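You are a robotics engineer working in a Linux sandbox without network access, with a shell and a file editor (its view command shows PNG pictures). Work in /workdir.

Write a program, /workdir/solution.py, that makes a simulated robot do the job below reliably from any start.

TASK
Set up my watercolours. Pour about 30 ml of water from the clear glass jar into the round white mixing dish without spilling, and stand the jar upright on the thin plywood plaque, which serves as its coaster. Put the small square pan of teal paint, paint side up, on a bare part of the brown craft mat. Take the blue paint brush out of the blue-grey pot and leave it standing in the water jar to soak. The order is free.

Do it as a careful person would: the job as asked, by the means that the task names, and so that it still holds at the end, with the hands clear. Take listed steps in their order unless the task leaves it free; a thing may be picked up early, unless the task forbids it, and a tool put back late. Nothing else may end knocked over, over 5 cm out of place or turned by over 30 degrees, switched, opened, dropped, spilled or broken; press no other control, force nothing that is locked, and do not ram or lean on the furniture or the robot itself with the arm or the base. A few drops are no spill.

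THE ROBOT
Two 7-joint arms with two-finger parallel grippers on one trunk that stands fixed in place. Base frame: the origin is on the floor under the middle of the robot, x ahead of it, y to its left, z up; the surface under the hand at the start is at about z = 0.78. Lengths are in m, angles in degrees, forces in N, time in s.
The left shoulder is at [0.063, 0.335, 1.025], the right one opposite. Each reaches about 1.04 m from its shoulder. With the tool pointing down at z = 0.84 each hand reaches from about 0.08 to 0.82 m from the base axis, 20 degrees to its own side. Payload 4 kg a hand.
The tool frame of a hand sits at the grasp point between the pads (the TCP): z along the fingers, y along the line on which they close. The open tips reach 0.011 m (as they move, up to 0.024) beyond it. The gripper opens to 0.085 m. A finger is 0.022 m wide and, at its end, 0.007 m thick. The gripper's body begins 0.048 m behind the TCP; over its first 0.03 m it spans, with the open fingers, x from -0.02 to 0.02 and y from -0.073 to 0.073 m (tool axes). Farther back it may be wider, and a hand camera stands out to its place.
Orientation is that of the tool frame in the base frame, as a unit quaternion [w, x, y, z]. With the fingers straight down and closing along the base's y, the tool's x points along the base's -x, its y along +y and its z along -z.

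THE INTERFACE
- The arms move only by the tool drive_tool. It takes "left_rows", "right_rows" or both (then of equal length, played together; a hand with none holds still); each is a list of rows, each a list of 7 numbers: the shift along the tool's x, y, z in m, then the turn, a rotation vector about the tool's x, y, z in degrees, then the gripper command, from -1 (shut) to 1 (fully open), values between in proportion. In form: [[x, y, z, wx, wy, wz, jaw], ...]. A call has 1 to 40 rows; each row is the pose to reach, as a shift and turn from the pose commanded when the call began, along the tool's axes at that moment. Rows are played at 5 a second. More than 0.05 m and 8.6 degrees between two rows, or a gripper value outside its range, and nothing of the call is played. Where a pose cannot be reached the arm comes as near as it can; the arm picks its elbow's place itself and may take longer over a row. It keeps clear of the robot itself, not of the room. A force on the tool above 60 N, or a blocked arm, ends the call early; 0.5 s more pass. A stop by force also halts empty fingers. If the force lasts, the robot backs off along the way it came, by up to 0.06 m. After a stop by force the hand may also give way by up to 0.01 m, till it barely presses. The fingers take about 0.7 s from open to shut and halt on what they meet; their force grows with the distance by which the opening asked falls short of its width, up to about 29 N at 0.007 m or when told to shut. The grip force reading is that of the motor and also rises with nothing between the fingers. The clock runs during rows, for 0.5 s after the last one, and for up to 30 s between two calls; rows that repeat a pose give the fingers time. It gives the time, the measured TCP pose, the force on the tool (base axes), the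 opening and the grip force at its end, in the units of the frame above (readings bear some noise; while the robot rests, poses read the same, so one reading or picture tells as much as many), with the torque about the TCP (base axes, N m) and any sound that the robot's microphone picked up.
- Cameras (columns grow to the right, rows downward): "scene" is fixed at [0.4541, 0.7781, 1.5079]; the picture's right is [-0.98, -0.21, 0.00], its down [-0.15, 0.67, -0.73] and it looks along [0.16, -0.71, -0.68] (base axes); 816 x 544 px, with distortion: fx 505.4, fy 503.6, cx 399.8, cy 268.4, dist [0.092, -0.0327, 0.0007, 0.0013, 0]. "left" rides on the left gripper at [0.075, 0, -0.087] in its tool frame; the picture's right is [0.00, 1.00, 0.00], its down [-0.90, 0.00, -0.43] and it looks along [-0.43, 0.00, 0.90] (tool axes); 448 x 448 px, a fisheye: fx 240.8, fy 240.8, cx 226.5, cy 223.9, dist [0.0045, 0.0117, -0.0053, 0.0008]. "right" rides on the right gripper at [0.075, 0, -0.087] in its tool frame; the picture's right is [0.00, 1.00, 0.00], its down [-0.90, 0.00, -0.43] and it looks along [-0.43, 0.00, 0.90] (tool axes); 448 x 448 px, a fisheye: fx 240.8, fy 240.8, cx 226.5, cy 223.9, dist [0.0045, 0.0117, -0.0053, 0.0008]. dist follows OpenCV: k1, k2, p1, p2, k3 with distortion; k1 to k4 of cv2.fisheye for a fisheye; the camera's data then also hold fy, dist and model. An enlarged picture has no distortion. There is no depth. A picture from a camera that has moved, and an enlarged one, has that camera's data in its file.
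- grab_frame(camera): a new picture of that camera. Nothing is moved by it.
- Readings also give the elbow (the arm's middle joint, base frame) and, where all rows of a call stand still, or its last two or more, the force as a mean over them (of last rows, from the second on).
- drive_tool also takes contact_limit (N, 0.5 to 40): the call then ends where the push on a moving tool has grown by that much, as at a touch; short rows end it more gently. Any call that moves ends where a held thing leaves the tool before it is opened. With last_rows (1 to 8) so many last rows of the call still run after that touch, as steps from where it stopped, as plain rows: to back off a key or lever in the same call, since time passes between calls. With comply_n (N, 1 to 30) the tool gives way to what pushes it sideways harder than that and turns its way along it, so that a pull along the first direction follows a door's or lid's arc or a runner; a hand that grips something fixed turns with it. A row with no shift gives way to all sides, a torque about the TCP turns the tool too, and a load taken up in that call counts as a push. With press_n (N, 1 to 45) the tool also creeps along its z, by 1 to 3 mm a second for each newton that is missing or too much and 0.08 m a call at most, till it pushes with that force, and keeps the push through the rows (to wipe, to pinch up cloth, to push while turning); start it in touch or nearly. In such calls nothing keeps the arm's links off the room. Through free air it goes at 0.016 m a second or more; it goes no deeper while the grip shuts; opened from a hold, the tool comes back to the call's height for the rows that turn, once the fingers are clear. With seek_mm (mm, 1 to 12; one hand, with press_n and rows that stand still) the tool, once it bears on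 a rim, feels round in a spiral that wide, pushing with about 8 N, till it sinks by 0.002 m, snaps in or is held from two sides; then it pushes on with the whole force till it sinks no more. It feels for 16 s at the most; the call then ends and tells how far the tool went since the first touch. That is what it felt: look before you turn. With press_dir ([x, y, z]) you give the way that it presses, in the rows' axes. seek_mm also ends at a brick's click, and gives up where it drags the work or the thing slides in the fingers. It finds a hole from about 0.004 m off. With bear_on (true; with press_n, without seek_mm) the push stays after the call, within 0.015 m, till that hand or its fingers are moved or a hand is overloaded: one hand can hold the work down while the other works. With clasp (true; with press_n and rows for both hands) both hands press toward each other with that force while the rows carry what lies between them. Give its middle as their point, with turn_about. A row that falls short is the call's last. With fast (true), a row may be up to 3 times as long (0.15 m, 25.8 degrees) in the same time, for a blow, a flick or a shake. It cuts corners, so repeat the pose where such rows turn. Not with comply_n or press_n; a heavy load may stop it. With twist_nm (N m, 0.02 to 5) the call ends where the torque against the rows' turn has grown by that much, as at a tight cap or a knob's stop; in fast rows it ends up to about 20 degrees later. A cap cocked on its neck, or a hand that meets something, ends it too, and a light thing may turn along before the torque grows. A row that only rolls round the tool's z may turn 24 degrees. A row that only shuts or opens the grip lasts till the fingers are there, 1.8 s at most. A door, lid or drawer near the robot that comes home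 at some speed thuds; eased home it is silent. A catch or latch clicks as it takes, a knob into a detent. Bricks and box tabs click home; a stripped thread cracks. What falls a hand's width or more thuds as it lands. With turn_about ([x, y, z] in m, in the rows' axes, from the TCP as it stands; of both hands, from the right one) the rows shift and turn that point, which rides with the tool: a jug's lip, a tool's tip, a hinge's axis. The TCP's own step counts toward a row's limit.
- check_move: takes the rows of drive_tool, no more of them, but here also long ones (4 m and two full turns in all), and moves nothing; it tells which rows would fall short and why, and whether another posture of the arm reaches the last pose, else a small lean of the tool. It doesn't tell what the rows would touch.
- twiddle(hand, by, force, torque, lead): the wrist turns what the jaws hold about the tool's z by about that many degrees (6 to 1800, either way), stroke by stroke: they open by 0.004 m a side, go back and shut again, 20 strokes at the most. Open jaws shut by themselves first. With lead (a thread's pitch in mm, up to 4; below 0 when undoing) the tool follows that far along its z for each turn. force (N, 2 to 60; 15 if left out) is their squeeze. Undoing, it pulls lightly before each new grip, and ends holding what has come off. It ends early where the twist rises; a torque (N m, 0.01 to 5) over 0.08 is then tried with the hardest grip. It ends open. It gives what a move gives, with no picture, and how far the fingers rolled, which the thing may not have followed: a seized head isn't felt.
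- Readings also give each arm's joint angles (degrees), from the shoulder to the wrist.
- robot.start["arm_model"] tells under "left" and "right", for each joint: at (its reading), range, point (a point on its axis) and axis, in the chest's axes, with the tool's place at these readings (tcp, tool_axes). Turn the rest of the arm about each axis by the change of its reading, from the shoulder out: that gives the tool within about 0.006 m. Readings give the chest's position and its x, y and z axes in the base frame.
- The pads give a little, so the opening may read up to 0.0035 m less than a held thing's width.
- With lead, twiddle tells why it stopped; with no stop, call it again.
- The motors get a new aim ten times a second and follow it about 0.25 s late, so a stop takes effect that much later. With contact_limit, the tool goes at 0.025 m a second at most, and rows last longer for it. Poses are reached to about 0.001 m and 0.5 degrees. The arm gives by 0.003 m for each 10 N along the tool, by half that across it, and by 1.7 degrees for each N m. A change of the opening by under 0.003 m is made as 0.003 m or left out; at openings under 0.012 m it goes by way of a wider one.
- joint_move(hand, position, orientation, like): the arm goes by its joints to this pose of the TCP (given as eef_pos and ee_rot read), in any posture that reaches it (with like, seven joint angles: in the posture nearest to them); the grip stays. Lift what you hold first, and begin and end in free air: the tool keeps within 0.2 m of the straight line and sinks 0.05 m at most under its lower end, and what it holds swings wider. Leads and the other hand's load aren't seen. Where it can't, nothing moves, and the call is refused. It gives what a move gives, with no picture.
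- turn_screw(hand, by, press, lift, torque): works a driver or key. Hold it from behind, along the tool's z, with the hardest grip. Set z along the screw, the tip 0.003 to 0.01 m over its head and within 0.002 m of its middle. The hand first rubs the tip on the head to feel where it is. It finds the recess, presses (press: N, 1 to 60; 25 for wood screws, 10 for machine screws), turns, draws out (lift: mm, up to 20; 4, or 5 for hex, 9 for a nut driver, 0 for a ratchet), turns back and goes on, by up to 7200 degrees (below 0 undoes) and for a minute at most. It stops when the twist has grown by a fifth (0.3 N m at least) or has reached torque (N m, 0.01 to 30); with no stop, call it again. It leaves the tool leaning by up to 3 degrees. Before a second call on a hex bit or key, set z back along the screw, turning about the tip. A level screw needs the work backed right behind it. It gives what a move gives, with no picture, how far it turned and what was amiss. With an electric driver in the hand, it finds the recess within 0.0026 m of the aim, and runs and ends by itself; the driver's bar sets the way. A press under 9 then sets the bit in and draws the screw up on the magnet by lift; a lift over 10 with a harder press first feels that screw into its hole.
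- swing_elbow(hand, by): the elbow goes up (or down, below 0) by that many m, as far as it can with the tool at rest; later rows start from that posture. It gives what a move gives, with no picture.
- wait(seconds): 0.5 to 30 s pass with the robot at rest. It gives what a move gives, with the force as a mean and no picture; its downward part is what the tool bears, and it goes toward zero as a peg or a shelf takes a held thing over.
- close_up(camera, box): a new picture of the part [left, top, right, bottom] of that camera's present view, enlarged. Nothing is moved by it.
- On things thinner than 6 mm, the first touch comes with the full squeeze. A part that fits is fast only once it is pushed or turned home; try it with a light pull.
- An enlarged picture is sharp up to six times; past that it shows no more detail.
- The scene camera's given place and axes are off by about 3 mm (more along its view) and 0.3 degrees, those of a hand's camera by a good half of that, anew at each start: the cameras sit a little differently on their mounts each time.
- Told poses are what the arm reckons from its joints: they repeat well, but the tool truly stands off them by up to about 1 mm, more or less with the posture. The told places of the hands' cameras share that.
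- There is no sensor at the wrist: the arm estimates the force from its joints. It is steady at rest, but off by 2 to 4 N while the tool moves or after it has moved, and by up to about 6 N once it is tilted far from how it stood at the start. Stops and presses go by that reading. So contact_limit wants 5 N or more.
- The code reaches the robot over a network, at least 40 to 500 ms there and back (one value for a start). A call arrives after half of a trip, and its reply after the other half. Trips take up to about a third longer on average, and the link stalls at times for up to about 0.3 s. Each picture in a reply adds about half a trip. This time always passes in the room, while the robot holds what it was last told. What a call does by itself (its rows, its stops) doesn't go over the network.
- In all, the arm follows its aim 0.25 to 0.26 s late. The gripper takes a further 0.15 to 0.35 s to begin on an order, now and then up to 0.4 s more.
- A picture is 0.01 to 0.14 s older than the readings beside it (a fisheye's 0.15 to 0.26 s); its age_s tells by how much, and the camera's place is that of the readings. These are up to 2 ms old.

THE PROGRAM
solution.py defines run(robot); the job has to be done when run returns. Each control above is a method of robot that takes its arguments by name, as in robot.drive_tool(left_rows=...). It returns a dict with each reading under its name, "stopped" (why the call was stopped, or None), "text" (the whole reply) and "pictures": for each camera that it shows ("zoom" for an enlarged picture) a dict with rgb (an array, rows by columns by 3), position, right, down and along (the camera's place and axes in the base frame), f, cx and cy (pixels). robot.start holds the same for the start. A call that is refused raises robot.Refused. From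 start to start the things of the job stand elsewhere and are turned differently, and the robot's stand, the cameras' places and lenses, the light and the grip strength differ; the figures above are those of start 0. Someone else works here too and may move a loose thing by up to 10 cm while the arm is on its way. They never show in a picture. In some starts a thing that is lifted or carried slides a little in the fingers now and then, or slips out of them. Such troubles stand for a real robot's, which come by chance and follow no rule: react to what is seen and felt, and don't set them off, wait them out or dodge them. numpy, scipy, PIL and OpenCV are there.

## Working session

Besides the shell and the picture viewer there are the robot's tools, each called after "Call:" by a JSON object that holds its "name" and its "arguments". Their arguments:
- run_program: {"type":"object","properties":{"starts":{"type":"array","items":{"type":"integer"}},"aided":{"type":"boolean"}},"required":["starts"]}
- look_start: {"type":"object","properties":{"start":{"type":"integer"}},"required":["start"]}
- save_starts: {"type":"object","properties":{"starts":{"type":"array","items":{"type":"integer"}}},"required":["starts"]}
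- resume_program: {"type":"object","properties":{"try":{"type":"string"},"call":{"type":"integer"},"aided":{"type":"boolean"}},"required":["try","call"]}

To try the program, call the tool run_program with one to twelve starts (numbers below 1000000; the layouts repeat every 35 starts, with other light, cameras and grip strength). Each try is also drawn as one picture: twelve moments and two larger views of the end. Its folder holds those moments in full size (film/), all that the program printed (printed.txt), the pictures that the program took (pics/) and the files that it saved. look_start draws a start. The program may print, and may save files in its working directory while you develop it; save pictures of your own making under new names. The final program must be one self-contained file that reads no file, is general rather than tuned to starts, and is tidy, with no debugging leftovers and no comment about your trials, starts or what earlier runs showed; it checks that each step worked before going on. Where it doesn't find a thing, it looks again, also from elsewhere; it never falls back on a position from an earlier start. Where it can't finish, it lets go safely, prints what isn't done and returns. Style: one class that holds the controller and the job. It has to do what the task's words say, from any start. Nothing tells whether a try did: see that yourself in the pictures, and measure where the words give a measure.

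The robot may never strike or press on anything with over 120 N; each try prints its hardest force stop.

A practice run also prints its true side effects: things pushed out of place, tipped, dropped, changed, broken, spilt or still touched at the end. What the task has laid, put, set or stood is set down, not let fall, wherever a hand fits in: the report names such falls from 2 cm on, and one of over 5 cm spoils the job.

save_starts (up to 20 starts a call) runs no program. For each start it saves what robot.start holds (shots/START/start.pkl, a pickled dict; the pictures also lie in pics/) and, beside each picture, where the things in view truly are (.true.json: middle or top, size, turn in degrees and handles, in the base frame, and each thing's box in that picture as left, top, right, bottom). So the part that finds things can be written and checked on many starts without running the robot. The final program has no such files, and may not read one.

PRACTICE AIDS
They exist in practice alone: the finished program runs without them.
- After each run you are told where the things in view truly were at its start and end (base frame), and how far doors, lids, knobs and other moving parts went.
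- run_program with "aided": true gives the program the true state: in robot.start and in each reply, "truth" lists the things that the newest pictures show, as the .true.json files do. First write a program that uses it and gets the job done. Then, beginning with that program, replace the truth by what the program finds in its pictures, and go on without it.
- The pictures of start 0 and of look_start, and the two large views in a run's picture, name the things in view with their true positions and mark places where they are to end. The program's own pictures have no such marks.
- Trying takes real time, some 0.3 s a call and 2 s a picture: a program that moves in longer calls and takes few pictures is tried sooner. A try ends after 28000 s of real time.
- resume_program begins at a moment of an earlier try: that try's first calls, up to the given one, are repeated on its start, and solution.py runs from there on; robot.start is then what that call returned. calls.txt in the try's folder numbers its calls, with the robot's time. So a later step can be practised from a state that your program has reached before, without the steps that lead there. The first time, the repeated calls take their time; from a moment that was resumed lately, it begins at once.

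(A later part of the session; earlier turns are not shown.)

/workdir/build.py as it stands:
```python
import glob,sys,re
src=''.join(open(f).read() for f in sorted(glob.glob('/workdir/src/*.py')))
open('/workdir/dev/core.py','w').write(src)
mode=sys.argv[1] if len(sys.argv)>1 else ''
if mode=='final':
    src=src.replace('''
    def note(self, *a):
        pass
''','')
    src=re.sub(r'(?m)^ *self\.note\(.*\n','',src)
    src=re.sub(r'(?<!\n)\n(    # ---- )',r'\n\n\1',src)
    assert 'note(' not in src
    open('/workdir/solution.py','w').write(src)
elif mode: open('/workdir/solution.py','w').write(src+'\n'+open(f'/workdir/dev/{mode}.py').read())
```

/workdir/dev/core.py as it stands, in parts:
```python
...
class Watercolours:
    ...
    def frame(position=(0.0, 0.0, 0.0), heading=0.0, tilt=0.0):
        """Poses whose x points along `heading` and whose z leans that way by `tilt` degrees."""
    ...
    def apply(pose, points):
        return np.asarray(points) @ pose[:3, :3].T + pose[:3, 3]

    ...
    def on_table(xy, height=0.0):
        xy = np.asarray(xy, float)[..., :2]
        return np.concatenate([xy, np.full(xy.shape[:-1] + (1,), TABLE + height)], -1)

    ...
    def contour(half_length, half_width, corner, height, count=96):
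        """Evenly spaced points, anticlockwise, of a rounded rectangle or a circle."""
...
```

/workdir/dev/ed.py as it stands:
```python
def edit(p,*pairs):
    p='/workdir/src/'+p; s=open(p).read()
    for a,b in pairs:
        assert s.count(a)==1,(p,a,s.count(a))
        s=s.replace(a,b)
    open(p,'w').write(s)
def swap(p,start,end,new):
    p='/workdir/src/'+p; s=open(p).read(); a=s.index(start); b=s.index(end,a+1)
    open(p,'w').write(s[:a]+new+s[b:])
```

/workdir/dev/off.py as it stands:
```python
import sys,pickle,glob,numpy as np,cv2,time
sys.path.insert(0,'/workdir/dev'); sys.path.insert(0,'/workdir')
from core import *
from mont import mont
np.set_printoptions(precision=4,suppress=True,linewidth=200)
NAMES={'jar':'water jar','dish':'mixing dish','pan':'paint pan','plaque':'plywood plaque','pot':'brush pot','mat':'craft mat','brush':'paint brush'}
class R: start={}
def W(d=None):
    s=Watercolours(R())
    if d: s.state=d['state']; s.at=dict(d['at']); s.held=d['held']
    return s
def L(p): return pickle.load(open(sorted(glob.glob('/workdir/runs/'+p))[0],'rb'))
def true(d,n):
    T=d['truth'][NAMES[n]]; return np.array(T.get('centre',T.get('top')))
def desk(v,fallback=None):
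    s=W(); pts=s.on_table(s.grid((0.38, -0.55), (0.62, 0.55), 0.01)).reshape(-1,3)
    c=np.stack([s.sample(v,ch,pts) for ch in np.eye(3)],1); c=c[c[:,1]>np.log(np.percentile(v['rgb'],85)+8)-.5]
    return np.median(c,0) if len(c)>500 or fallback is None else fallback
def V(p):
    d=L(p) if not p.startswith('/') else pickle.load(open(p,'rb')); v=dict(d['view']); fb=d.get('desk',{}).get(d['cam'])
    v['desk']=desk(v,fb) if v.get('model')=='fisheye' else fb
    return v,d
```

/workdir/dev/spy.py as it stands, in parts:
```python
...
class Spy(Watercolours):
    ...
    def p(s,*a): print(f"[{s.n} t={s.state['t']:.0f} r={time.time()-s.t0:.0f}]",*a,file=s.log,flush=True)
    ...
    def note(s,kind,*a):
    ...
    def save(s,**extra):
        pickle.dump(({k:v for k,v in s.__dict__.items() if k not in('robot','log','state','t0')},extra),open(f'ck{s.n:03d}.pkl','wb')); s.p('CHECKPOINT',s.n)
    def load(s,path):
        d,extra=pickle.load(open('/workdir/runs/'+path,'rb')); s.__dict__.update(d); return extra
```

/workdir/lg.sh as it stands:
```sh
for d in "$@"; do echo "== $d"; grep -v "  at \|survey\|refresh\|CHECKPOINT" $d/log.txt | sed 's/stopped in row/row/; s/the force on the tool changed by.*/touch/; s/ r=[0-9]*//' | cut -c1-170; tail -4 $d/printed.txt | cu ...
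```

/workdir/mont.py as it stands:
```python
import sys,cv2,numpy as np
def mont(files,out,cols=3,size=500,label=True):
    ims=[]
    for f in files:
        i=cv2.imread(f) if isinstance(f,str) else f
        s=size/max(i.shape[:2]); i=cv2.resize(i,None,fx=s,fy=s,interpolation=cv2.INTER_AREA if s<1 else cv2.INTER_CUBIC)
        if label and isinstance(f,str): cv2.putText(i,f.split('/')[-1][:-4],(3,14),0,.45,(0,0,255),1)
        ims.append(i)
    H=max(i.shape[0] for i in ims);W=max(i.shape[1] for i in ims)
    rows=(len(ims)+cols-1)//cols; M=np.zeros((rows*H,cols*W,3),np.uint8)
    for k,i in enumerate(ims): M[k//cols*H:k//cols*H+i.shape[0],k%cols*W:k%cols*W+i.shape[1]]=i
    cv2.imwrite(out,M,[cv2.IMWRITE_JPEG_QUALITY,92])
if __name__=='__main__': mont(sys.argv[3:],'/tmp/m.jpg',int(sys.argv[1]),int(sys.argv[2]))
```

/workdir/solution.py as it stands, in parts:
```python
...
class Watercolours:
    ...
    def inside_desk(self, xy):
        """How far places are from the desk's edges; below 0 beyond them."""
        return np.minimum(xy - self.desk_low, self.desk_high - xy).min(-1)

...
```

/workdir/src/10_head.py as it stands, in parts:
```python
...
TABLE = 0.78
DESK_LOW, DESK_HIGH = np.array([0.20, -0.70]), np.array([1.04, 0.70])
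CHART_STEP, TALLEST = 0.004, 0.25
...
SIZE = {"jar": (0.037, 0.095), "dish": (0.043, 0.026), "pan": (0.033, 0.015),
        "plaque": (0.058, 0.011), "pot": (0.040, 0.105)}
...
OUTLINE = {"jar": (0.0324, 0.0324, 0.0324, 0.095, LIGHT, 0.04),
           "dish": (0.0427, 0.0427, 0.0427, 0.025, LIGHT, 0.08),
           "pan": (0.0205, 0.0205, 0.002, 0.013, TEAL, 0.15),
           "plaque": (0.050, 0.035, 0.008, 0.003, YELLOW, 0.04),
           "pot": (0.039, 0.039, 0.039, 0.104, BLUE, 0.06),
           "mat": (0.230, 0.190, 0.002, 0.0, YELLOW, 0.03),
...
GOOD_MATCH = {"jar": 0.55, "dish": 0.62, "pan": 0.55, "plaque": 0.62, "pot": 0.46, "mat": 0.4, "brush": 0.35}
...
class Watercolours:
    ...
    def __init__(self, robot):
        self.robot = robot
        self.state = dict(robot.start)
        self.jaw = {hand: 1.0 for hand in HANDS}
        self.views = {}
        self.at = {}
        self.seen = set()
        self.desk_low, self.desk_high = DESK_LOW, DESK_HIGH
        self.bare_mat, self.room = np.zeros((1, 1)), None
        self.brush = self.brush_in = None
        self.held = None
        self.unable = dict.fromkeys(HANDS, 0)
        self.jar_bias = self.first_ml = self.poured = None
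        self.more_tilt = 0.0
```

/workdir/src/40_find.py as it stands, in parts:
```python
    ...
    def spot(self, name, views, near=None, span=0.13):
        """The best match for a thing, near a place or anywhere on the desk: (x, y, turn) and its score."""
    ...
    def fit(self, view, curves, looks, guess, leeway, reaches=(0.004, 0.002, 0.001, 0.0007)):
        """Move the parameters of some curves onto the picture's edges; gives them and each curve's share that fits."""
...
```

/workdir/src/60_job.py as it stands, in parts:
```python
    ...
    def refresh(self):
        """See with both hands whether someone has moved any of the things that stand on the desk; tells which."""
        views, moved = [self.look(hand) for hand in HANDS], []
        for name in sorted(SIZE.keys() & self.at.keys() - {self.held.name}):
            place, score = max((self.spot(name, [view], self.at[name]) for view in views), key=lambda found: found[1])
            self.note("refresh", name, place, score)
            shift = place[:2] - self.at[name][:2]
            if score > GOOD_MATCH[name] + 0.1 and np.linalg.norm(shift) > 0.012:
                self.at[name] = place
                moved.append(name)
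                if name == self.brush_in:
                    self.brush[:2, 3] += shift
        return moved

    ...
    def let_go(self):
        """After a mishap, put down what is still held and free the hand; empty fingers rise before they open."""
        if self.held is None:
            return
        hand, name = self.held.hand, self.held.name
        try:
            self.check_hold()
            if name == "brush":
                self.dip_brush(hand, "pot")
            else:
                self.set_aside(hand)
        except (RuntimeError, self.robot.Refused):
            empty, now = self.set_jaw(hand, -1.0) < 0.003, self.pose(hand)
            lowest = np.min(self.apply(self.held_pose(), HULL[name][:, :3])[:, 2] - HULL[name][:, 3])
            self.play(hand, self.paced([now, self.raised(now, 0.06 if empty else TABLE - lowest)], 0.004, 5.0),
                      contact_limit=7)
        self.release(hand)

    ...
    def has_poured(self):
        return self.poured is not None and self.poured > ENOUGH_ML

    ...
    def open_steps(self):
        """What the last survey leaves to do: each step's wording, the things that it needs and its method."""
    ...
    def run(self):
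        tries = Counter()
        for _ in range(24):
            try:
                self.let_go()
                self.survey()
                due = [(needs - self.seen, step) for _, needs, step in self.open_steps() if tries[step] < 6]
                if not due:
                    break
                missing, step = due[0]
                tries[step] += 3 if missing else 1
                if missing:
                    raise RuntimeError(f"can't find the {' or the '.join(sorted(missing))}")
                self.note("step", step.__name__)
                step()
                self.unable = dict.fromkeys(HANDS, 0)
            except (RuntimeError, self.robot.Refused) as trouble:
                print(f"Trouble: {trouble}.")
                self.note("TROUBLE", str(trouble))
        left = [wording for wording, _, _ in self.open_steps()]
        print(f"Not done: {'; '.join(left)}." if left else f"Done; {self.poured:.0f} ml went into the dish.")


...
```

View /tmp/m.jpg

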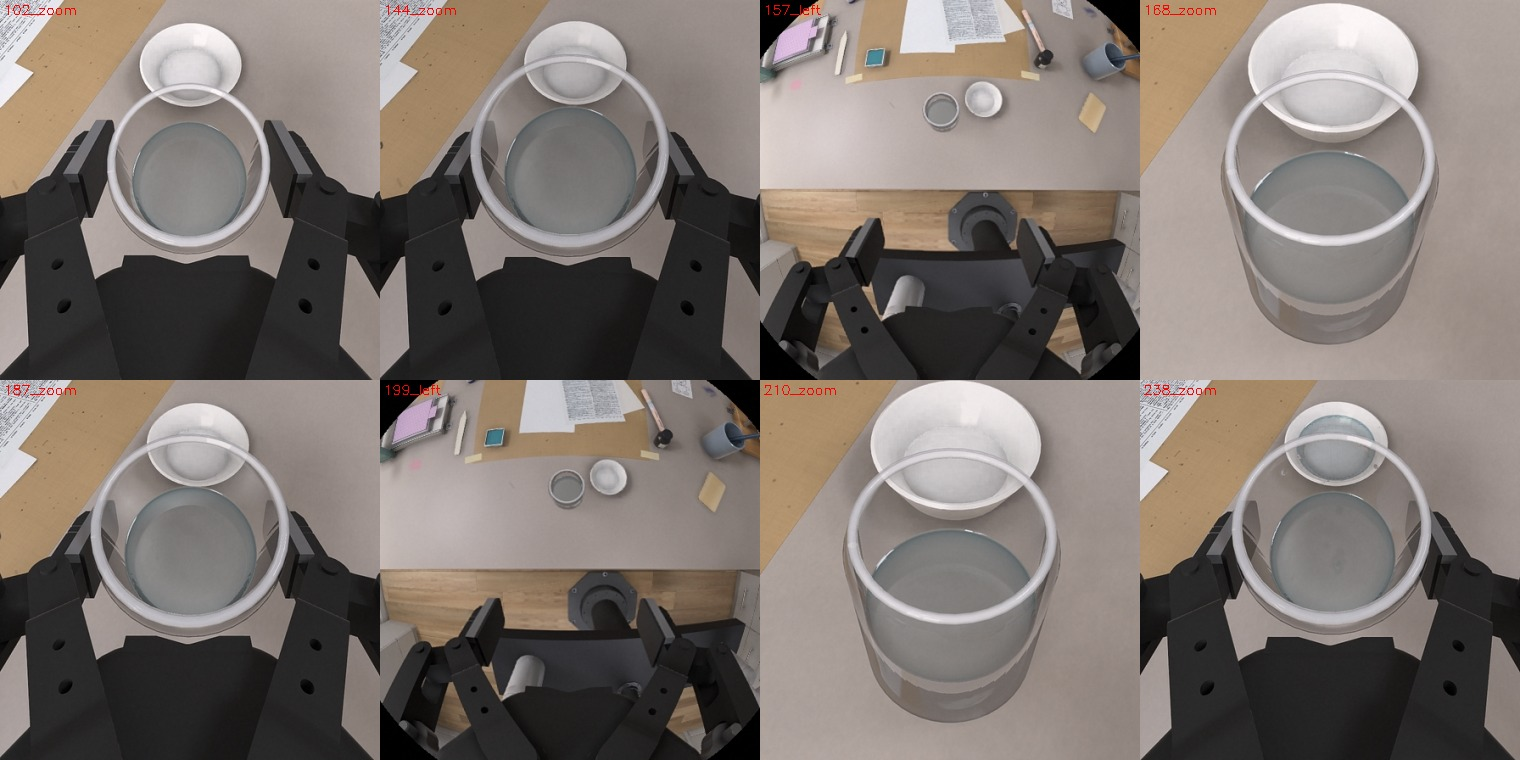

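```bash
cd /workdir && ls runs/029_start1038/pics/*.png | xargs -n1 basename | tr '\n' ' '; cat runs/029_start1038/pics/000_left.json; cat >> dev/off.py <<'E'
import json
def P(run,name,fb=None):
    f=sorted(glob.glob(f'/workdir/runs/{run}/pics/{name}*.json'))[0]
    v={k:(np.array(x) if isinstance(x,list) else x) for k,x in json.load(open(f)).items()}
    v['rgb']=cv2.imread(f[:-5]+'.png')[...,::-1].copy()
    v['desk']=desk(v,fb) if v.get('model')=='fisheye' else fb
    return v
def names(run,pat='*'): return [f.split('/')[-1][:-4] for f in sorted(glob.glob(f'/workdir/runs/{run}/pics/{pat}.png'))]
E
cat > /tmp/t.py <<'E'
from off import *
for run,T in (('029_start1038',(.435,-.178)),('029_start1030',(.484,-.391)),('028_start1015',(.556,-.366))):
    s=W(); T=np.array(T); print(run)
    for n in names(run,'*t')[2:]:
        v=P(run,n); p,sc=s.spot('plaque',[v],T,.03)
        *shape,colour,_=OUTLINE['plaque']; o=s.contour(*shape)
        q,(sh,)=s.fit(v,lambda x:[s.apply(s.frame(s.on_table(x),x[2]),o)],[(colour,0.)],p,np.array([.004,.004,5.]),(.004,.003,.002))
        if sc>.5: print('  ',n,((p[:2]-T)*1000).round(1),round(sc,2),'fit',((q[:2]-T)*1000).round(1),round(sh,2),'dist',np.linalg.norm(v['position']-s.on_table(T)).round(2))
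E
./py /tmp/t.py
```

```text
000_left.png 000_right.png 000_scene.png 005_left.png 006_right.png 007_zoom.png 009_zoom.png 010_zoom.png 011_zoom.png 016_left.png 019_left.png 024_left.png 025_right.png 040_left.png 041_right.png 042_zoom.png 043_zoom.png 044_zoom.png 045_zoom.png 051_left.png 052_zoom.png 054_zoom.png 057_zoom.png 059_zoom.png 065_zoom.png 067_left.png 068_right.png 075_zoom.png 076_left.png 079_zoom.png 080_left.png 085_zoom.png 086_left.png 087_right.png 092_zoom.png 095_zoom.png 097_zoom.png 099_left.png 100_right.png 103_zoom.png 113_left.png 114_right.png 115_zoom.png 116_zoom.png 117_zoom.png 118_zoom.png 123_left.png 124_right.png 125_zoom.png 126_zoom.png 132_zoom.png 133_zoom.png 137_zoom.png 138_zoom.png 139_left.png 140_right.png 150_left.png 151_right.png 152_zoom.png 153_zoom.png 154_zoom.png 155_zoom.png {"position": [0.4271, 0.3032, 1.1684], "right": [0.0006, 1.0, 0.0032], "down": [0.9031, -0.0018, 0.4295], "along": [0.4295, 0.0026, -0.9031], "f": 240.8, "cx": 226.5, "cy": 223.9, "fy": 240.8, "dist": [0.0045, 0.0117, -0.0053, 0.0008], "model": "fisheye", "age_s": 0.203}029_start1038
   005_left [-0.  8.] 0.89 fit [-0.9  7.8] 0.95 dist 0.61
   006_right [2. 4.] 0.91 fit [1.1 3.9] 1.0 dist 0.49
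   025_right [-0.  4.] 0.88 fit [0.3 3.4] 1.0 dist 0.63
   040_left [-0.  8.] 0.9 fit [-0.9  7.9] 1.0 dist 0.62
   041_right [2. 4.] 0.9 fit [1.3 3.2] 1.0 dist 0.49
   051_left [-0.  4.] 0.91 fit [0.2 4.1] 0.89 dist 0.44
   067_left [2. 2.] 0.92 fit [1.7 3.5] 1.0 dist 0.34
   068_right [-0.  4.] 0.89 fit [0.2 3.6] 0.99 dist 0.63
   076_left [-0. 14.] 0.82 fit [-0.1 16.4] 0.77 dist 0.65
   086_left [-0. 16.] 0.81 fit [-0.3 16.6] 0.76 dist 0.64
   087_right [-0.  4.] 0.88 fit [0.1 3.3] 1.0 dist 0.63
   100_right [-0. -2.] 0.65 fit [0.3 2.8] 0.49 dist 0.63
   114_right [2. 2.] 0.69 fit [0.8 3.7] 0.59 dist 0.49
   140_right [2. 4.] 0.72 fit [0.6 2.6] 0.53 dist 0.34
   151_right [2. 2.] 0.61 fit [1.9 3.4] 0.52 dist 0.49
029_start1030
   006_left [-0. 12.] 0.54 fit [ 1.1 11.9] 0.55 dist 0.76
   007_right [2. 4.] 0.9 fit [1.  3.8] 0.95 dist 0.52
   035_right [-0.  2.] 0.89 fit [0.3 2.7] 1.0 dist 0.56
   050_left [ 2. 12.] 0.58 fit [ 1.5 11.4] 0.59 dist 0.76
   051_right [2. 4.] 0.89 fit [1.3 4.1] 0.97 dist 0.52
   061_left [-0. -0.] 0.88 fit [-0.5  1.3] 0.69 dist 0.46
   077_left [-2. -0.] 0.88 fit [-1.3  1.1] 0.7 dist 0.35
   078_right [-0.  4.] 0.89 fit [0.1 3. ] 1.0 dist 0.56
   085_left [-0.  8.] 0.79 fit [0.4 9.2] 0.71 dist 0.72
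   095_left [-0.  6.] 0.79 fit [-0.2  8.5] 0.69 dist 0.71
   096_right [-0.  4.] 0.89 fit [0.3 3.1] 1.0 dist 0.56
   108_right [-0.  4.] 0.72 fit [-0.2  2.8] 0.62 dist 0.56
   121_left [-0. 14.] 0.58 fit [ 1.  13.9] 0.49 dist 0.76
   122_right [-0.  6.] 0.65 fit [0.9 5.9] 0.55 dist 0.52
   131_left [ 2. 14.] 0.51 fit [ 2.4 12.8] 0.55 dist 1.03
   132_right [2. 6.] 0.63 fit [0.8 5.8] 0.57 dist 0.43
   148_left [ 2. 14.] 0.51 fit [ 2.2 12.9] 0.57 dist 1.03
   149_right [2. 2.] 0.53 fit [-0.5  2.7] 0.42 dist 0.34
   158_left [-0. 14.] 0.53 fit [ 0.8 12.5] 0.47 dist 0.76
   159_right [-0.  6.] 0.59 fit [0.7 6. ] 0.53 dist 0.52
028_start1015
   005_left [6. 8.] 0.64 fit [4.7 8.2] 0.52 dist 0.75
   006_right [-2.  6.] 0.91 fit [-1.7  4.9] 0.99 dist 0.52
   025_right [-4.  4.] 0.9 fit [-3.4  4.5] 0.99 dist 0.58
   041_left [6. 8.] 0.68 fit [5.3 8. ] 0.5 dist 0.75
   042_right [-2.  4.] 0.9 fit [-1.6  4.8] 1.0 dist 0.52
   053_left [ 6. -2.] 0.85 fit [5.3 0.9] 0.53 dist 0.5
   069_left [ 6. -2.] 0.86 fit [5.3 1.2] 0.53 dist 0.41
   070_right [-2.  4.] 0.9 fit [-3.2  4.8] 1.0 dist 0.58
   077_left [ 6. -2.] 0.76 fit [4.6 1. ] 0.53 dist 0.6
   091_left [6. 8.] 0.67 fit [5.5 8. ] 0.47 dist 0.75
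   092_right [-2.  4.] 0.91 fit [-1.5  4.8] 1.0 dist 0.52
   102_left [ 6. -2.] 0.74 fit [5.4 1.1] 0.5 dist 0.72
   117_left [ 6. -0.] 0.76 fit [4.7 1.8] 0.5 dist 0.62
   118_right [-2.  4.] 0.9 fit [-2.8  4.1] 0.95 dist 0.58
   124_left [ 6. -2.] 0.76 fit [4.5 1.2] 0.49 dist 0.6
   134_left [ 6. -2.] 0.77 fit [4.4 1. ] 0.5 dist 0.6
   135_right [-2.  4.] 0.9 fit [-3.2  4.1] 0.98 dist 0.58
   148_left [ 6. -4.] 0.59 fit [ 5.5 -1.5] 0.44 dist 0.2
   150_right [-2.  4.] 0.66 fit [-3.1  4.2] 0.65 dist 0.58
   163_right [-4.  2.] 0.68 fit [-3.5 -0.5] 0.48 dist 0.52
   173_right [-0.  2.] 0.5 fit [-1.4  2.5] 0.47 dist 0.39
   189_right [-8. -2.] 0.56 fit [-7.4 -0.9] 0.37 dist 0.34
   199_right [-4.  2.] 0.53 fit [-5.   1.8] 0.4 dist 0.52
```

```bash
cd /workdir && cat > /tmp/t.py <<'E'
from off import *
import sys
for run in sorted(glob.glob('/workdir/runs/02[89]*')):
    run=run.split('/')[-1]; n=int(run.split('start')[1]); T={}
    for f in glob.glob(f'/workdir/shots/{n%35}/**/*.true.json',recursive=True):
        for t in json.load(open(f)):
            if 'centre' in t: T[t['name']]=np.array(t['centre'])
    calls=[l.split() for l in open(f'/workdir/runs/{run}/calls.txt')]
    s=W(); out=[]
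    for name in ('pan','jar'):
        t=T[NAMES[name]]; first=None
        for nm in names(run,'*t')[2:]:
            j=json.load(open(f'/workdir/runs/{run}/pics/{nm}.json')); p=np.array(j['position'])
            if p[2]<1.08 and np.linalg.norm(p[:2]-t[:2])<.25 and (name=='pan' or abs(j['along'][2])<.93 and int(nm[:3])>30):
                v=P(run,nm); q,sc=s.spot(name,[v],t); out.append(f'{name} {nm} {((q[:2]-t[:2])*1000).round()} {sc:.2f}'); break
    print(run,' | '.join(out))
E
./py /tmp/t.py; grep -n "near pan\|locate pan\|step\|TROUBLE" runs/024_start82/log.txt | head -12; sed -n 8,22p runs/024_start82/calls.txt | tr '\n' ';'
```

```text
9:[8 t=18 r=29] step place_pan
13:[12 t=34 r=36] near pan [1. 2.] 0.93
14:[12 t=34 r=36] locate pan [0.8 2.3] 1.0
16:[14 t=36 r=38] near pan [ 4.8 34.3] 0.93
17:[14 t=36 r=38] locate pan [ 4.5 34.4] 1.0
19:[16 t=41 r=42] TROUBLE the pan is not in the fingers
29:[27 t=54 r=62] step place_pan
33:[31 t=65 r=70] near pan [1.5 3.4] 0.93
34:[31 t=65 r=70] locate pan [1.5 2.5] 1.0
36:[33 t=67 r=73] near pan [1.5 2.5] 0.93
37:[33 t=67 r=73] locate pan [1.5 3.1] 1.0
58:[53 t=105 r=114] step handle_jar
8 24.1 s close_up;9 29.2 s joint_move;10 29.4 s check_move;11 33.7 s drive_tool;12 33.8 s grab_frame;13 35.5 s drive_tool;14 35.6 s grab_frame;15 38.8 s drive_tool;16 40.9 s drive_tool;17 42.9 s drive_tool;18 44.9 s drive_tool;19 47.1 s drive_tool;20 49.1 s joint_move;21 53.5 s joint_move;22 53.6 s grab_frame;Traceback (most recent call last):
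  File "/tmp/t.py", line 11, in <module>
    t=T[NAMES[name]]; first=None
      ~^^^^^^^^^^^^^
KeyError: 'paint pan'
```

```bash
cd /workdir && cat > /tmp/t.py <<'E'
from off import *
for run in sorted(glob.glob('/workdir/runs/02[89]*')):
    run=run.split('/')[-1]; s=W(); out=[]; ns=names(run,'*t')[2:]
    vs=[P(run,n) for n in ns[:2]]
    for name in ('dish','pan','jar'):
        t,sc0=s.spot(name,vs); s.at[name]=t
        if name=='dish': continue
        for nm in ns[2:]:
            j=json.load(open(f'/workdir/runs/{run}/pics/{nm}.json')); p=np.array(j['position'])
            if p[2]<1.06 and np.linalg.norm(p[:2]-t[:2])<.2 and (name=='pan' or int(nm[:3])>42):
                v=P(run,nm); q,sc=s.spot(name,[v],t); out.append(f'{name} {nm} {((q[:2]-t[:2])*1000).round()} {sc:.2f}'); break
    print(run,' | '.join(out))
E
./py /tmp/t.py
```

```text
028_start1015 pan 016_left [0. 2.] 0.93 | jar 053_left [ 5. -5.] 1.00
028_start1016 pan 016_left [ 2. -2.] 0.94 | jar 051_left [-1. -1.] 1.00
028_start1017 pan 016_left [ 0. -2.] 0.94 | jar 060_left [-1. -3.] 1.00
028_start1018 pan 016_left [-2. -2.] 0.94 | jar 052_left [-3. -7.] 1.00
028_start1019 pan 016_left [ 0. -2.] 0.94 | jar 050_left [-3. -3.] 1.00
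028_start1020 pan 018_left [2. 0.] 0.94 | jar 059_left [ 1. -1.] 1.00
028_start1021 pan 017_left [0. 0.] 0.93 | jar 052_right [3. 1.] 0.88
028_start1022 pan 018_left [-2.  0.] 0.92 | jar 053_left [-5. -1.] 1.00
028_start1023 pan 018_left [0. 0.] 0.93 | jar 052_left [-1.  1.] 1.00
028_start1024 pan 018_left [ 0. -2.] 0.92 | jar 052_left [-1. -1.] 1.00
028_start1025 pan 016_left [-2. -2.] 0.93 | jar 050_left [ 1. -3.] 1.00
028_start1026 pan 016_left [-2.  0.] 0.94 | jar 051_left [-1. -1.] 1.00
029_start1027 pan 017_left [ 0. -2.] 0.93 | jar 058_left [ 1. -3.] 1.00
029_start1028 pan 018_left [0. 2.] 0.94 | jar 052_left [-1.  3.] 1.00
029_start1029 pan 018_left [-2.  2.] 0.94 | jar 079_left [-3. -1.] 1.00
029_start1030 pan 017_left [ 0. -4.] 0.93 | jar 061_left [-1. -5.] 1.00
029_start1031 pan 017_left [2. 0.] 0.92 | jar 052_left [ 1. -3.] 0.99
029_start1032 pan 016_left [2. 2.] 0.94 | jar 050_left [ 3. -3.] 1.00
029_start1033 pan 018_left [-2. -2.] 0.93 | jar 051_left [-3. -1.] 1.00
029_start1034 pan 017_left [0. 2.] 0.94 | jar 051_left [ 3. -3.] 1.00
029_start1035 pan 017_left [0. 0.] 0.94 | jar 052_right [-5.  1.] 0.94
029_start1036 pan 017_left [ 0. -2.] 0.93 | jar 052_left [1. 1.] 1.00
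029_start1037 pan 018_left [-2. -2.] 0.93 | jar 061_left [-1. -1.] 1.00
029_start1038 pan 016_left [0. 0.] 0.94 | jar 051_left [ 1. -5.] 1.00
```

```bash
cd /workdir && cat > /tmp/t.py <<'E'
from off import *
for run in ('028_start1017','028_start1020','029_start1027','029_start1030','029_start1037','029_start1035','028_start1016'):
    s=W(); ns=names(run,'*t')[2:]
    vs=[P(run,n) for n in ns[:2]]; t,_=s.spot('pan',vs); out=[]
    for nm in ns[2:9]:
        v=P(run,nm); q,sc=s.spot('pan',[v],t)
        if sc>.6: out.append(f'{nm} {((q[:2]-t[:2])*1000).round()} {sc:.2f} z={v["position"][2]:.2f}')
    print(run,' | '.join(out))
    print('    ',' '.join(l.split()[3][:2] for l in open(f'/workdir/runs/{run}/calls.txt')))
E
./py /tmp/t.py
```

```text
028_start1017 016_left [ 0. -2.] 0.94 z=1.00 | 019_left [-38.  12.] 0.93 z=0.93 | 022_left [-80.  28.] 0.93 z=1.00 | 026_left [-80.  28.] 0.94 z=1.00 | 028_left [-80.  28.] 0.94 z=0.93 | 033_left [-90.  22.] 0.62 z=0.91
     jo jo gr gr cl cl cl cl jo ch dr gr dr gr ch dr gr ch dr gr dr gr dr dr dr gr gr ch dr dr dr dr dr dr jo jo gr gr cl cl cl cl jo ch dr gr cl dr cl dr cl dr cl dr dr wa cl dr gr gr ch dr dr wa cl gr ch dr dr dr dr dr dr dr jo jo gr gr cl cl cl cl jo ch dr gr cl dr cl dr cl dr cl dr dr wa cl dr gr gr ch dr dr wa cl gr dr dr dr dr dr dr jo jo gr gr cl cl cl cl jo ch dr gr cl dr cl dr cl dr cl dr dr wa cl dr gr gr ch dr dr wa cl gr dr cl gr dr dr wa cl gr gr ch dr dr cl dr cl dr cl dr gr gr wa cl dr dr dr dr dr jo jo gr gr cl cl cl cl jo ch dr gr gr cl cl dr dr dr dr cl cl ch dr dr cl cl gr gr dr dr dr dr dr jo jo gr gr cl cl cl cl
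028_start1020 018_left [2. 0.] 0.94 z=1.00 | 020_left [-42.  74.] 0.94 z=0.93 | 024_left [-44.  76.] 0.94 z=1.00 | 026_left [-44.  74.] 0.93 z=0.93 | 031_left [-54.  68.] 0.65 z=0.91
     dr jo jo gr gr cl cl cl cl jo ch dr gr dr gr ch dr gr dr gr dr dr dr gr gr ch dr dr dr dr dr dr jo jo gr gr cl cl cl cl jo ch dr gr cl dr cl dr cl dr cl dr dr wa cl dr gr gr ch dr dr wa cl gr dr dr dr dr dr jo jo gr gr cl cl cl cl jo ch dr gr cl dr cl dr cl dr cl dr dr wa cl dr gr gr ch dr dr wa cl gr dr cl gr dr dr wa cl gr gr ch dr cl wa cl dr cl dr cl dr gr gr wa cl dr dr dr dr dr jo jo gr gr cl cl cl cl jo ch dr gr gr cl cl dr dr dr dr cl cl ch dr cl cl gr gr dr dr dr dr dr jo jo gr gr cl cl cl cl
029_start1027 017_left [ 0. -2.] 0.93 z=1.00 | 020_left [ 40. -80.] 0.81 z=0.93 | 024_left [ 44. -88.] 0.93 z=1.00 | 026_left [ 44. -88.] 0.93 z=0.93 | 031_left [ 32. -98.] 0.60 z=0.91
     dr jo jo gr gr cl cl cl cl jo ch dr gr dr gr ch dr gr dr gr dr dr dr gr gr ch dr dr dr dr dr dr jo jo gr gr cl cl cl cl jo ch dr gr cl dr cl dr cl dr cl dr dr wa cl dr gr gr ch dr dr wa cl gr dr cl gr dr dr wa cl gr gr ch dr cl dr cl dr cl dr gr gr wa cl dr dr dr dr dr jo jo gr gr cl cl cl cl jo ch dr gr gr cl cl dr dr dr dr cl cl ch dr dr cl cl gr gr dr dr dr dr dr jo jo gr gr cl cl cl cl
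029_start1030 017_left [ 0. -4.] 0.93 z=1.00 | 020_left [ -6. -64.] 0.94 z=0.93 | 023_left [-10. -86.] 0.94 z=1.00 | 027_left [-10. -88.] 0.94 z=1.00 | 029_left [-10. -88.] 0.95 z=0.93 | 034_left [-22. -84.] 0.80 z=0.91
     dr jo jo gr gr cl cl cl cl jo ch dr gr dr gr ch dr gr ch dr gr dr gr dr dr dr gr gr ch dr dr dr dr dr dr dr jo jo gr gr cl cl cl cl jo ch dr gr cl dr cl dr cl dr cl dr dr wa cl dr gr gr ch dr dr wa cl gr dr cl gr dr dr wa cl gr gr ch dr dr cl dr cl dr cl dr gr gr wa cl dr dr dr dr dr jo jo gr gr cl cl cl cl jo ch dr gr gr cl cl dr dr dr dr cl cl ch dr dr cl cl gr gr dr dr dr dr dr jo jo gr gr cl cl cl cl
029_start1037 018_left [-2. -2.] 0.93 z=1.00 | 020_left [24. 46.] 0.93 z=0.93 | 024_left [30. 62.] 0.93 z=1.00 | 027_left [32. 62.] 0.93 z=1.00 | 030_left [32. 62.] 0.93 z=0.93
     dr jo jo gr gr cl cl cl cl jo ch dr gr dr gr ch dr gr ch dr gr dr gr dr dr dr gr gr ch dr dr dr dr dr dr jo jo gr gr cl cl cl cl jo ch dr gr cl dr cl dr cl dr cl dr dr wa cl dr gr gr ch dr dr wa cl gr dr cl gr dr wa cl gr gr ch dr dr wa cl gr dr cl gr dr dr wa cl gr gr ch dr cl wa cl dr cl dr cl dr gr gr wa cl dr dr dr dr dr jo jo gr gr cl cl cl cl jo ch dr gr gr cl cl dr dr dr dr cl cl ch dr dr cl cl gr gr dr dr dr dr dr jo jo gr gr cl cl cl cl
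029_start1035 017_left [0. 0.] 0.94 z=1.00 | 020_left [0. 0.] 0.94 z=0.93 | 025_left [-6.  0.] 0.89 z=0.91
     dr jo jo gr gr cl cl cl cl jo ch dr gr dr gr dr dr dr gr gr ch dr dr dr dr dr dr dr jo jo gr gr cl cl cl cl jo ch dr gr cl dr cl dr cl dr cl dr dr wa cl dr gr gr ch dr dr cl dr cl dr wa cl gr dr cl gr dr dr wa cl gr gr ch dr dr cl dr cl dr cl dr gr gr wa cl dr dr dr dr dr jo jo gr gr cl cl cl cl jo ch dr gr gr cl cl dr dr dr dr cl cl ch dr dr cl cl gr gr dr dr dr dr dr jo jo gr gr cl cl cl cl
028_start1016 016_left [ 2. -2.] 0.94 z=1.00 | 019_left [ 2. -4.] 0.94 z=0.93 | 024_left [-10.  -8.] 0.60 z=0.91
     jo jo gr gr cl cl cl cl jo ch dr gr dr gr dr dr dr gr gr ch dr dr dr dr dr dr jo jo gr gr cl cl cl cl jo ch dr gr cl dr cl dr cl dr cl dr dr wa cl dr gr gr ch dr dr cl dr cl dr cl dr cl dr cl dr wa cl gr dr cl gr dr dr wa cl gr gr ch dr dr cl dr cl dr cl dr gr gr wa cl dr dr dr dr dr jo jo gr gr cl cl cl cl jo ch dr gr gr cl cl dr dr dr dr cl cl ch dr dr cl cl gr gr dr dr dr dr dr jo jo gr gr cl cl cl cl
```

```bash
cd /workdir && cp solution.py /tmp/final_029.py && cat > /tmp/e.py <<'E'
from ed import *
edit('60_job.py',
("""            place, score = max((self.spot(name, [view], self.at[name]) for view in views), key=lambda found: found[1])
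            self.note("refresh", name, place, score)
            shift = place[:2] - self.at[name][:2]
            if score > GOOD_MATCH[name] + 0.1 and np.linalg.norm(shift) > 0.012:
""","""            sightings = [(*self.spot(name, [view], self.at[name]), view["position"]) for view in views]
            place, score, eye = max(sightings, key=lambda sighting: sighting[1])
            self.note("refresh", name, place, score)
            shift, ray = place[:2] - self.at[name][:2], eye - self.on_table(place)
            doubt = 0.009 + 0.005 * (ray @ ray) / ray[2]
            if score > GOOD_MATCH[name] + 0.1 and np.linalg.norm(shift) > doubt:
"""),
("for _ in range(24):","for _ in range(32):"),
("if tries[step] < 6]","if tries[step] < 9]"),
("tries[step] += 3 if missing else 1","tries[step] += 4 if missing else 1"),
("        except (RuntimeError, self.robot.Refused):\n","        except self.mishaps:\n"),
("            except (RuntimeError, self.robot.Refused) as trouble:\n","            except self.mishaps as trouble:\n"),
)
edit('10_head.py',("""        self.state = dict(robot.start)
""","""        self.mishaps = RuntimeError, ValueError, robot.Refused
        self.state = dict(robot.start)
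"""))
E
./py /tmp/e.py; sed -i 's/^class R: start={}/class R: start={}; Refused=KeyError/' dev/off.py
sed -i "s/not in('robot','log','state','t0')/not in('robot','log','state','t0','mishaps')/" dev/spy.py
cat > dev/moved.py <<'E'
exec(open('/workdir/dev/spy.py').read())
class Dev(Spy):
    did=set()
    def shift(s,key,name):
        if key in s.did: return
        s.did.add(key); rng=np.random.default_rng(int(abs(s.at['dish'][1])*1e4)+len(s.did))
        for _ in range(500):
            a=rng.uniform(0,6.28); d=rng.uniform(.06,.1)*np.array([np.cos(a),np.sin(a)]); p=s.at[name][:2]+d
            room=ndimage.map_coordinates(s.room,((np.r_[p,TABLE+.02]-s.on_table(DESK_LOW))/(3*CHART_STEP))[:,None],order=1)[0]
            if s.inside_desk(p)>.06 and room>.06 and all(np.linalg.norm(p-s.at[o][:2])>.12 for o in SIZE if o!=name and not(name=='jar' and o=='plaque') and not (s.held and o==s.held.name)): break
        s.at[name]=s.at[name]+np.r_[d,0]; s.p('STALE',key,d)
        if name=='pot': s.brush[:2,3]+=d
    def handle_jar(s): s.shift('jar1','jar'); super().handle_jar()
    def soak_brush(s): s.shift('pot','pot'); super().soak_brush()
    def dip_brush(s,hand,v): s.shift('jar2','jar'); super().dip_brush(hand,v)
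    def refresh(s):
        r=super().refresh()
        if s.held.name=='jar': s.shift(*(('plaque',)*2 if s.has_poured() else ('dish',)*2))
        if r: s.p('MOVED',r)
        return r
def run(robot):
    s=Dev(robot); s.run(); s.p('end',s.poured,[w for w,_,_ in s.open_steps()])
E
python3 build.py moved
```

```text
(no output)
```

Call:
{"name": "run_program", "arguments": {"starts": [83,85,89,95], "aided": true}}

```text
start 83: the program ran to its end; ended at 318 s after 197 calls; force stops 0; side effects: none; picture: runs/030_start83/film.png
truly, at the start (base frame, m): water jar middle [0.544, -0.061, 0.827], turned 105.0 degrees; mixing dish middle [0.404, 0.196, 0.793], turned 60.0 degrees; front plaque face top [0.489, -0.463, 0.784], turned 71.0 degrees; paint pan middle [0.529, 0.333, 0.787], turned -65.0 degrees; craft mat top [0.8, 0.23, 0.78], turned -90.0 degrees; paint brush middle [0.693, -0.234, 0.88], turned -90.0 degrees; water jar top [0.544, -0.061, 0.786], turned 105.0 degrees; brush pot middle [0.693, -0.208, 0.832], turned -90.0 degrees; ink bottle cap middle [0.668, -0.029, 0.829], turned -140.0 degrees; ink bottle middle [0.668, -0.029, 0.806], turned -140.0 degrees; plywood plaque middle [0.489, -0.463, 0.782], turned 68.0 degrees; marker middle [0.763, -0.021, 0.787], turned -73.0 degrees; screw handle middle [0.805, -0.506, 1.001], turned to 0.0 degrees (shut 0.0, open 360.0)
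truly, at the end (base frame, m): water jar middle [0.486, -0.462, 0.831], turned 65.0 degrees; mixing dish middle [0.396, 0.19, 0.793], turned 62.0 degrees; front plaque face top [0.489, -0.463, 0.784], turned 71.0 degrees; paint pan middle [0.672, 0.389, 0.788], turned -90.0 degrees; craft mat top [0.8, 0.23, 0.78], turned -90.0 degrees; paint brush middle [0.476, -0.482, 0.877], turned -150.0 degrees; water jar top [0.486, -0.462, 0.79], turned 65.0 degrees; brush pot middle [0.693, -0.208, 0.832], turned -90.0 degrees; ink bottle cap middle [0.668, -0.029, 0.829], turned -140.0 degrees
truly, parts that move: screw handle turns from 0 (shut) to 360 (open) degrees: 0 at the start, 0 to 0 on the way, 0 at the end; embossing folder turns from 0 (shut) to 97 (open) degrees: -0 at the start, -0 to -0 on the way, -0 at the end; press carriage slides from 0 (shut) to 265 (open) mm: -0 at the start, -0 to -0 on the way, -0 at the end; press platen slides from 0 (shut) to 41 (open) mm: 0 at the start, 0 to 0 on the way, 0 at the end
Trouble: the dish is not where it was.
Done; 32 ml went into the dish.

start 85: the program ran to its end; ended at 388 s after 237 calls; force stops 0; side effects: paint dish was pushed out of place; picture: runs/030_start85/film.png
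truly, at the start (base frame, m): water jar middle [0.428, -0.133, 0.827], turned -151.0 degrees; mixing dish middle [0.537, 0.174, 0.793], turned -85.0 degrees; front plaque face top [0.484, -0.391, 0.784], turned -175.0 degrees; paint pan middle [0.383, 0.283, 0.787], turned -121.0 degrees; craft mat top [0.8, 0.28, 0.78], turned -90.0 degrees; paint brush middle [0.693, -0.183, 0.88], turned -90.0 degrees; water jar top [0.428, -0.133, 0.786], turned -151.0 degrees; ink bottle cap middle [0.668, 0.022, 0.829], turned -140.0 degrees; plywood plaque middle [0.484, -0.391, 0.782], turned -178.0 degrees; ink bottle middle [0.668, 0.022, 0.806], turned -140.0 degrees; brush pot middle [0.693, -0.158, 0.832], turned -90.0 degrees; marker middle [0.763, 0.029, 0.787], turned -73.0 degrees
truly, at the end (base frame, m): water jar middle [0.485, -0.394, 0.831], turned -127.0 degrees; mixing dish middle [0.505, 0.387, 0.793], turned -75.0 degrees; front plaque face top [0.483, -0.391, 0.784], turned -175.0 degrees; paint pan middle [0.68, 0.444, 0.788], turned -90.0 degrees; craft mat top [0.8, 0.28, 0.78], turned -90.0 degrees; paint brush middle [0.463, -0.401, 0.878], turned -159.0 degrees; water jar top [0.485, -0.394, 0.79], turned -127.0 degrees; plywood plaque middle [0.483, -0.391, 0.782], turned -178.0 degrees; brush pot middle [0.693, -0.158, 0.832], turned -90.0 degrees; ink bottle cap middle [0.668, 0.022, 0.829], turned -140.0 degrees
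truly, parts that move: screw handle turns from 0 (shut) to 360 (open) degrees: 0 at the start, 0 to 0 on the way, 0 at the end; embossing folder turns from 0 (shut) to 97 (open) degrees: -0 at the start, -0 to -0 on the way, -0 at the end; press carriage slides from 0 (shut) to 265 (open) mm: -0 at the start, -0 to -0 on the way, -0 at the end; press platen slides from 0 (shut) to 41 (open) mm: 0 at the start, 0 to 0 on the way, 0 at the end
Trouble: the left hand was stopped: stopped in row 15 (left hand): the held thing left the tool; the commanded pose is now the measured one.
Trouble: the dish is not where it was.
Done; 27 ml went into the dish.

start 89: the program ran to its end; ended at 272 s after 156 calls; force stops 0; side effects: none; picture: runs/030_start89/film.png
truly, at the start (base frame, m): water jar middle [0.427, -0.176, 0.827], turned 78.0 degrees; mixing dish middle [0.451, 0.123, 0.793], turned -172.0 degrees; front plaque face top [0.444, -0.314, 0.784], turned 106.0 degrees; paint pan middle [0.408, 0.393, 0.787], turned -53.0 degrees; craft mat top [0.8, 0.28, 0.78], turned -90.0 degrees; paint brush middle [0.693, -0.183, 0.88], turned -90.0 degrees; water jar top [0.427, -0.176, 0.786], turned 78.0 degrees; plywood plaque middle [0.444, -0.314, 0.782], turned 103.0 degrees; ink bottle cap middle [0.668, 0.022, 0.829], turned -140.0 degrees; brush pot middle [0.693, -0.158, 0.832], turned -90.0 degrees; ink bottle middle [0.668, 0.022, 0.806], turned -140.0 degrees
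truly, at the end (base frame, m): water jar middle [0.445, -0.314, 0.831], turned 93.0 degrees; mixing dish middle [0.451, 0.123, 0.793], turned -172.0 degrees; front plaque face top [0.444, -0.314, 0.784], turned 106.0 degrees; paint pan middle [0.686, 0.443, 0.788], turned -90.0 degrees; craft mat top [0.8, 0.28, 0.78], turned -90.0 degrees; paint brush middle [0.442, -0.337, 0.878], turned -131.0 degrees; water jar top [0.445, -0.314, 0.79], turned 93.0 degrees; plywood plaque middle [0.444, -0.314, 0.782], turned 103.0 degrees; brush pot middle [0.693, -0.158, 0.832], turned -90.0 degrees; ink bottle cap middle [0.668, 0.022, 0.829], turned -140.0 degrees
truly, parts that move: screw handle turns from 0 (shut) to 360 (open) degrees: 0 at the start, 0 to 0 on the way, 0 at the end; embossing folder turns from 0 (shut) to 97 (open) degrees: -0 at the start, -0 to -0 on the way, -0 at the end; press carriage slides from 0 (shut) to 265 (open) mm: -0 at the start, -0 to -0 on the way, -0 at the end; press platen slides from 0 (shut) to 41 (open) mm: 0 at the start, 0 to 0 on the way, 0 at the end
Done; 30 ml went into the dish.

start 95: the program ran to its end; ended at 363 s after 198 calls; force stops 0; side effects: none; picture: runs/030_start95/film.png
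truly, at the start (base frame, m): water jar middle [0.556, -0.018, 0.827], turned 60.0 degrees; mixing dish middle [0.385, 0.18, 0.793], turned 153.0 degrees; front plaque face top [0.568, -0.287, 0.784], turned 116.0 degrees; paint pan middle [0.502, 0.465, 0.787], turned -179.0 degrees; craft mat top [0.8, 0.28, 0.78], turned -90.0 degrees; paint brush middle [0.693, -0.184, 0.88], turned -90.0 degrees; water jar top [0.556, -0.018, 0.786], turned 60.0 degrees; plywood plaque middle [0.568, -0.287, 0.782], turned 113.0 degrees; brush pot middle [0.693, -0.158, 0.832], turned -90.0 degrees; ink bottle cap middle [0.668, 0.021, 0.829], turned -140.0 degrees; ink bottle middle [0.668, 0.021, 0.806], turned -140.0 degrees
truly, at the end (base frame, m): water jar middle [0.568, -0.279, 0.831], turned 58.0 degrees; mixing dish middle [0.385, 0.18, 0.793], turned 153.0 degrees; front plaque face top [0.568, -0.287, 0.784], turned 115.0 degrees; paint pan middle [0.688, 0.445, 0.788], turned -180.0 degrees; craft mat top [0.8, 0.28, 0.78], turned -90.0 degrees; paint brush middle [0.549, -0.292, 0.878], turned -144.0 degrees; water jar top [0.568, -0.279, 0.79], turned 58.0 degrees; plywood plaque middle [0.568, -0.287, 0.782], turned 112.0 degrees; brush pot middle [0.693, -0.158, 0.832], turned -90.0 degrees; ink bottle cap middle [0.668, 0.021, 0.829], turned -140.0 degrees
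truly, parts that move: screw handle turns from 0 (shut) to 360 (open) degrees: 0 at the start, 0 to 0 on the way, 0 at the end; embossing folder turns from 0 (shut) to 97 (open) degrees: -0 at the start, -0 to -0 on the way, -0 at the end; press carriage slides from 0 (shut) to 265 (open) mm: -0 at the start, -0 to -0 on the way, -0 at the end; press crank turns from 0 (shut) to 360 (open) degrees: -0 at the start, -0 to -0 on the way, -0 at the end; press platen slides from 0 (shut) to 41 (open) mm: 0 at the start, 0 to 0 on the way, 0 at the end
Done; 32 ml went into the dish.
```

```bash
cd /workdir && for d in runs/030_start85 runs/030_start83; do echo == $d; grep "STALE\|MOVED\|TROUBLE\|step\|near \|  at \|choose" $d/log.txt | sed -n '/STALE jar1/,$p' | sed 's/ r=[0-9]*//; s/\] -\?[0-9]* \[.*/]/' | cut -c1-100 | head -48; done
```

```text
== runs/030_start85
[60 t=109] STALE jar1 [-0.0157 -0.0723]
[62 t=117] choose left 9 1.314 0.0 True
[63 t=123]   at left [ 0.4049 -0.1217  0.9306]
[64 t=123] near jar [1.9 0.2] 1.0
[65 t=123] choose left 8 0.872 0.0 True
[66 t=127]   at left [ 0.4299 -0.0498  0.9315]
[67 t=127] near jar [3.  1.4] 1.0
[69 t=130]   at left [ 0.4295 -0.0804  0.8834]
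[71 t=132]   at left [ 0.4289 -0.0982  0.8724]
[73 t=134]   at left [ 0.4296 -0.1147  0.8603]
[75 t=137]   at left [ 0.43   -0.1303  0.8494]
[79 t=144]   at left [ 0.4299 -0.1307  0.8666]
[81 t=144] STALE dish [-0.0752  0.025 ]
[82 t=144] choose left 10 2.507 0.195 True
[83 t=146]   at left [ 0.4296 -0.1308  0.8701]
[84 t=153]   at left [0.4439 0.2995 0.871 ]
[87 t=157] near dish [  59.6 -127.2] 0.28
[87 t=157] TROUBLE the dish is not where it was
[89 t=157] choose left 46 2.993 0.06 True
[90 t=160]   at left [0.4638 0.3199 0.8666]
[91 t=161]   at left [0.4638 0.3199 0.8665]
[94 t=168]   at left [0.4514 0.3803 0.8928]
[111 t=194] step handle_jar
[113 t=198] choose left 15 2.645 0.0 True
[114 t=204]   at left [0.4507 0.4304 0.9321]
[115 t=204] near jar [0.4 1.9] 1.0
[116 t=204] choose left 13 2.452 0.0 True
[117 t=208]   at left [0.4279 0.3941 0.9307]
[118 t=208] near jar [1.6 3. ] 1.0
[120 t=212]   at left [0.4433 0.3641 0.8837]
[122 t=214]   at left [0.4498 0.3493 0.8721]
[124 t=216]   at left [0.457  0.3349 0.8613]
[126 t=218]   at left [0.4631 0.3196 0.849 ]
[130 t=225]   at left [0.4633 0.3199 0.8666]
[133 t=225] choose left 13 2.568 0.0 True
[134 t=228]   at left [0.4636 0.3203 0.9004]
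[135 t=232]   at left [0.4264 0.3942 0.8719]
[138 t=236] near dish [2.2 0.4] 0.68
[141 t=236] choose left 16 2.192 0.0 True
[142 t=239]   at left [0.4274 0.3939 0.899 ]
[143 t=243]   at left [0.4447 0.4605 0.8696]
[146 t=247] near dish [0.8 1.4] 0.95
[147 t=252]   at left [0.487  0.4107 0.8728]
[151 t=260]   at left [0.4438 0.4614 0.876 ]
[155 t=264] STALE plaque [0.0472 0.0621]
[156 t=264] choose left 16 0.909 0.0 True
[157 t=267]   at left [0.4442 0.4613 0.9059]
[158 t=275]   at left [ 0.5609 -0.2345  0.9053]
== runs/030_start83
[36 t=69] STALE jar1 [0.0028 0.0754]
[38 t=76] choose left 11 1.604 0.0 True
[39 t=82]   at left [0.5255 0.094  0.9311]
[40 t=82] near jar [-0.9  0.8] 1.0
[41 t=82] choose left 11 0.584 0.0 True
[42 t=86]   at left [0.5211 0.0208 0.9316]
[43 t=86] near jar [-1.7 -0. ] 1.0
[45 t=90]   at left [ 0.5299 -0.0141  0.8836]
[47 t=92]   at left [ 0.5334 -0.0295  0.872 ]
[49 t=94]   at left [ 0.5383 -0.0457  0.8602]
[51 t=96]   at left [ 0.5432 -0.0615  0.8497]
[55 t=103]   at left [ 0.5421 -0.0616  0.8665]
[57 t=103] STALE dish [ 0.0538 -0.0494]
[58 t=103] choose left 9 2.508 0.109 True
[59 t=105]   at left [ 0.5422 -0.062   0.8704]
[60 t=111]   at left [0.4496 0.2463 0.8706]
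[63 t=114] near dish [ 1.1 -2.2] 0.55
[63 t=114] TROUBLE the dish is not where it was
[65 t=114] choose left 46 2.853 0.068 True
[66 t=118]   at left [0.4697 0.2661 0.8672]
[67 t=119]   at left [0.4697 0.2661 0.8672]
[70 t=126]   at left [0.4639 0.3275 0.894 ]
[79 t=141] step handle_jar
[81 t=148] choose right 41 1.1 0.0 True
[82 t=153]   at right [0.4471 0.188  0.9316]
[83 t=153] near jar [1.8 2.5] 0.85
[85 t=157]   at right [0.4593 0.221  0.8839]
[87 t=159]   at right [0.4636 0.2365 0.8719]
[89 t=161]   at right [0.4673 0.2521 0.8609]
[91 t=163]   at right [0.4711 0.2687 0.8492]
[95 t=172]   at right [0.4726 0.2683 0.8674]
[98 t=172] choose right 49 2.441 0.109 True
[99 t=174]   at right [0.4725 0.2687 0.8702]
[100 t=178]   at right [0.4383 0.1    0.8695]
[103 t=182] near dish [1.7 4.4] 0.67
[104 t=187]   at right [0.4123 0.1623 0.8726]
[108 t=196]   at right [0.4392 0.1037 0.8697]
[112 t=199] STALE plaque [-0.0795 -0.    ]
[113 t=199] choose right 36 4.162 0.907 True
[114 t=206]   at right [ 0.4573 -0.3727  0.868 ]
[116 t=208]   at right [ 0.4423 -0.4012  0.8684]
[118 t=210]   at right [ 0.4253 -0.4337  0.8694]
[120 t=212]   at right [ 0.4093 -0.4631  0.8689]
[122 t=212] MOVED ['plaque']
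[123 t=212] choose right 35 2.825 0.0 True
[124 t=215]   at right [ 0.4091 -0.4636  0.8814]
[125 t=216]   at right [ 0.4421 -0.4541  0.8814]
[127 t=218]   at right [ 0.4766 -0.4443  0.8808]
```

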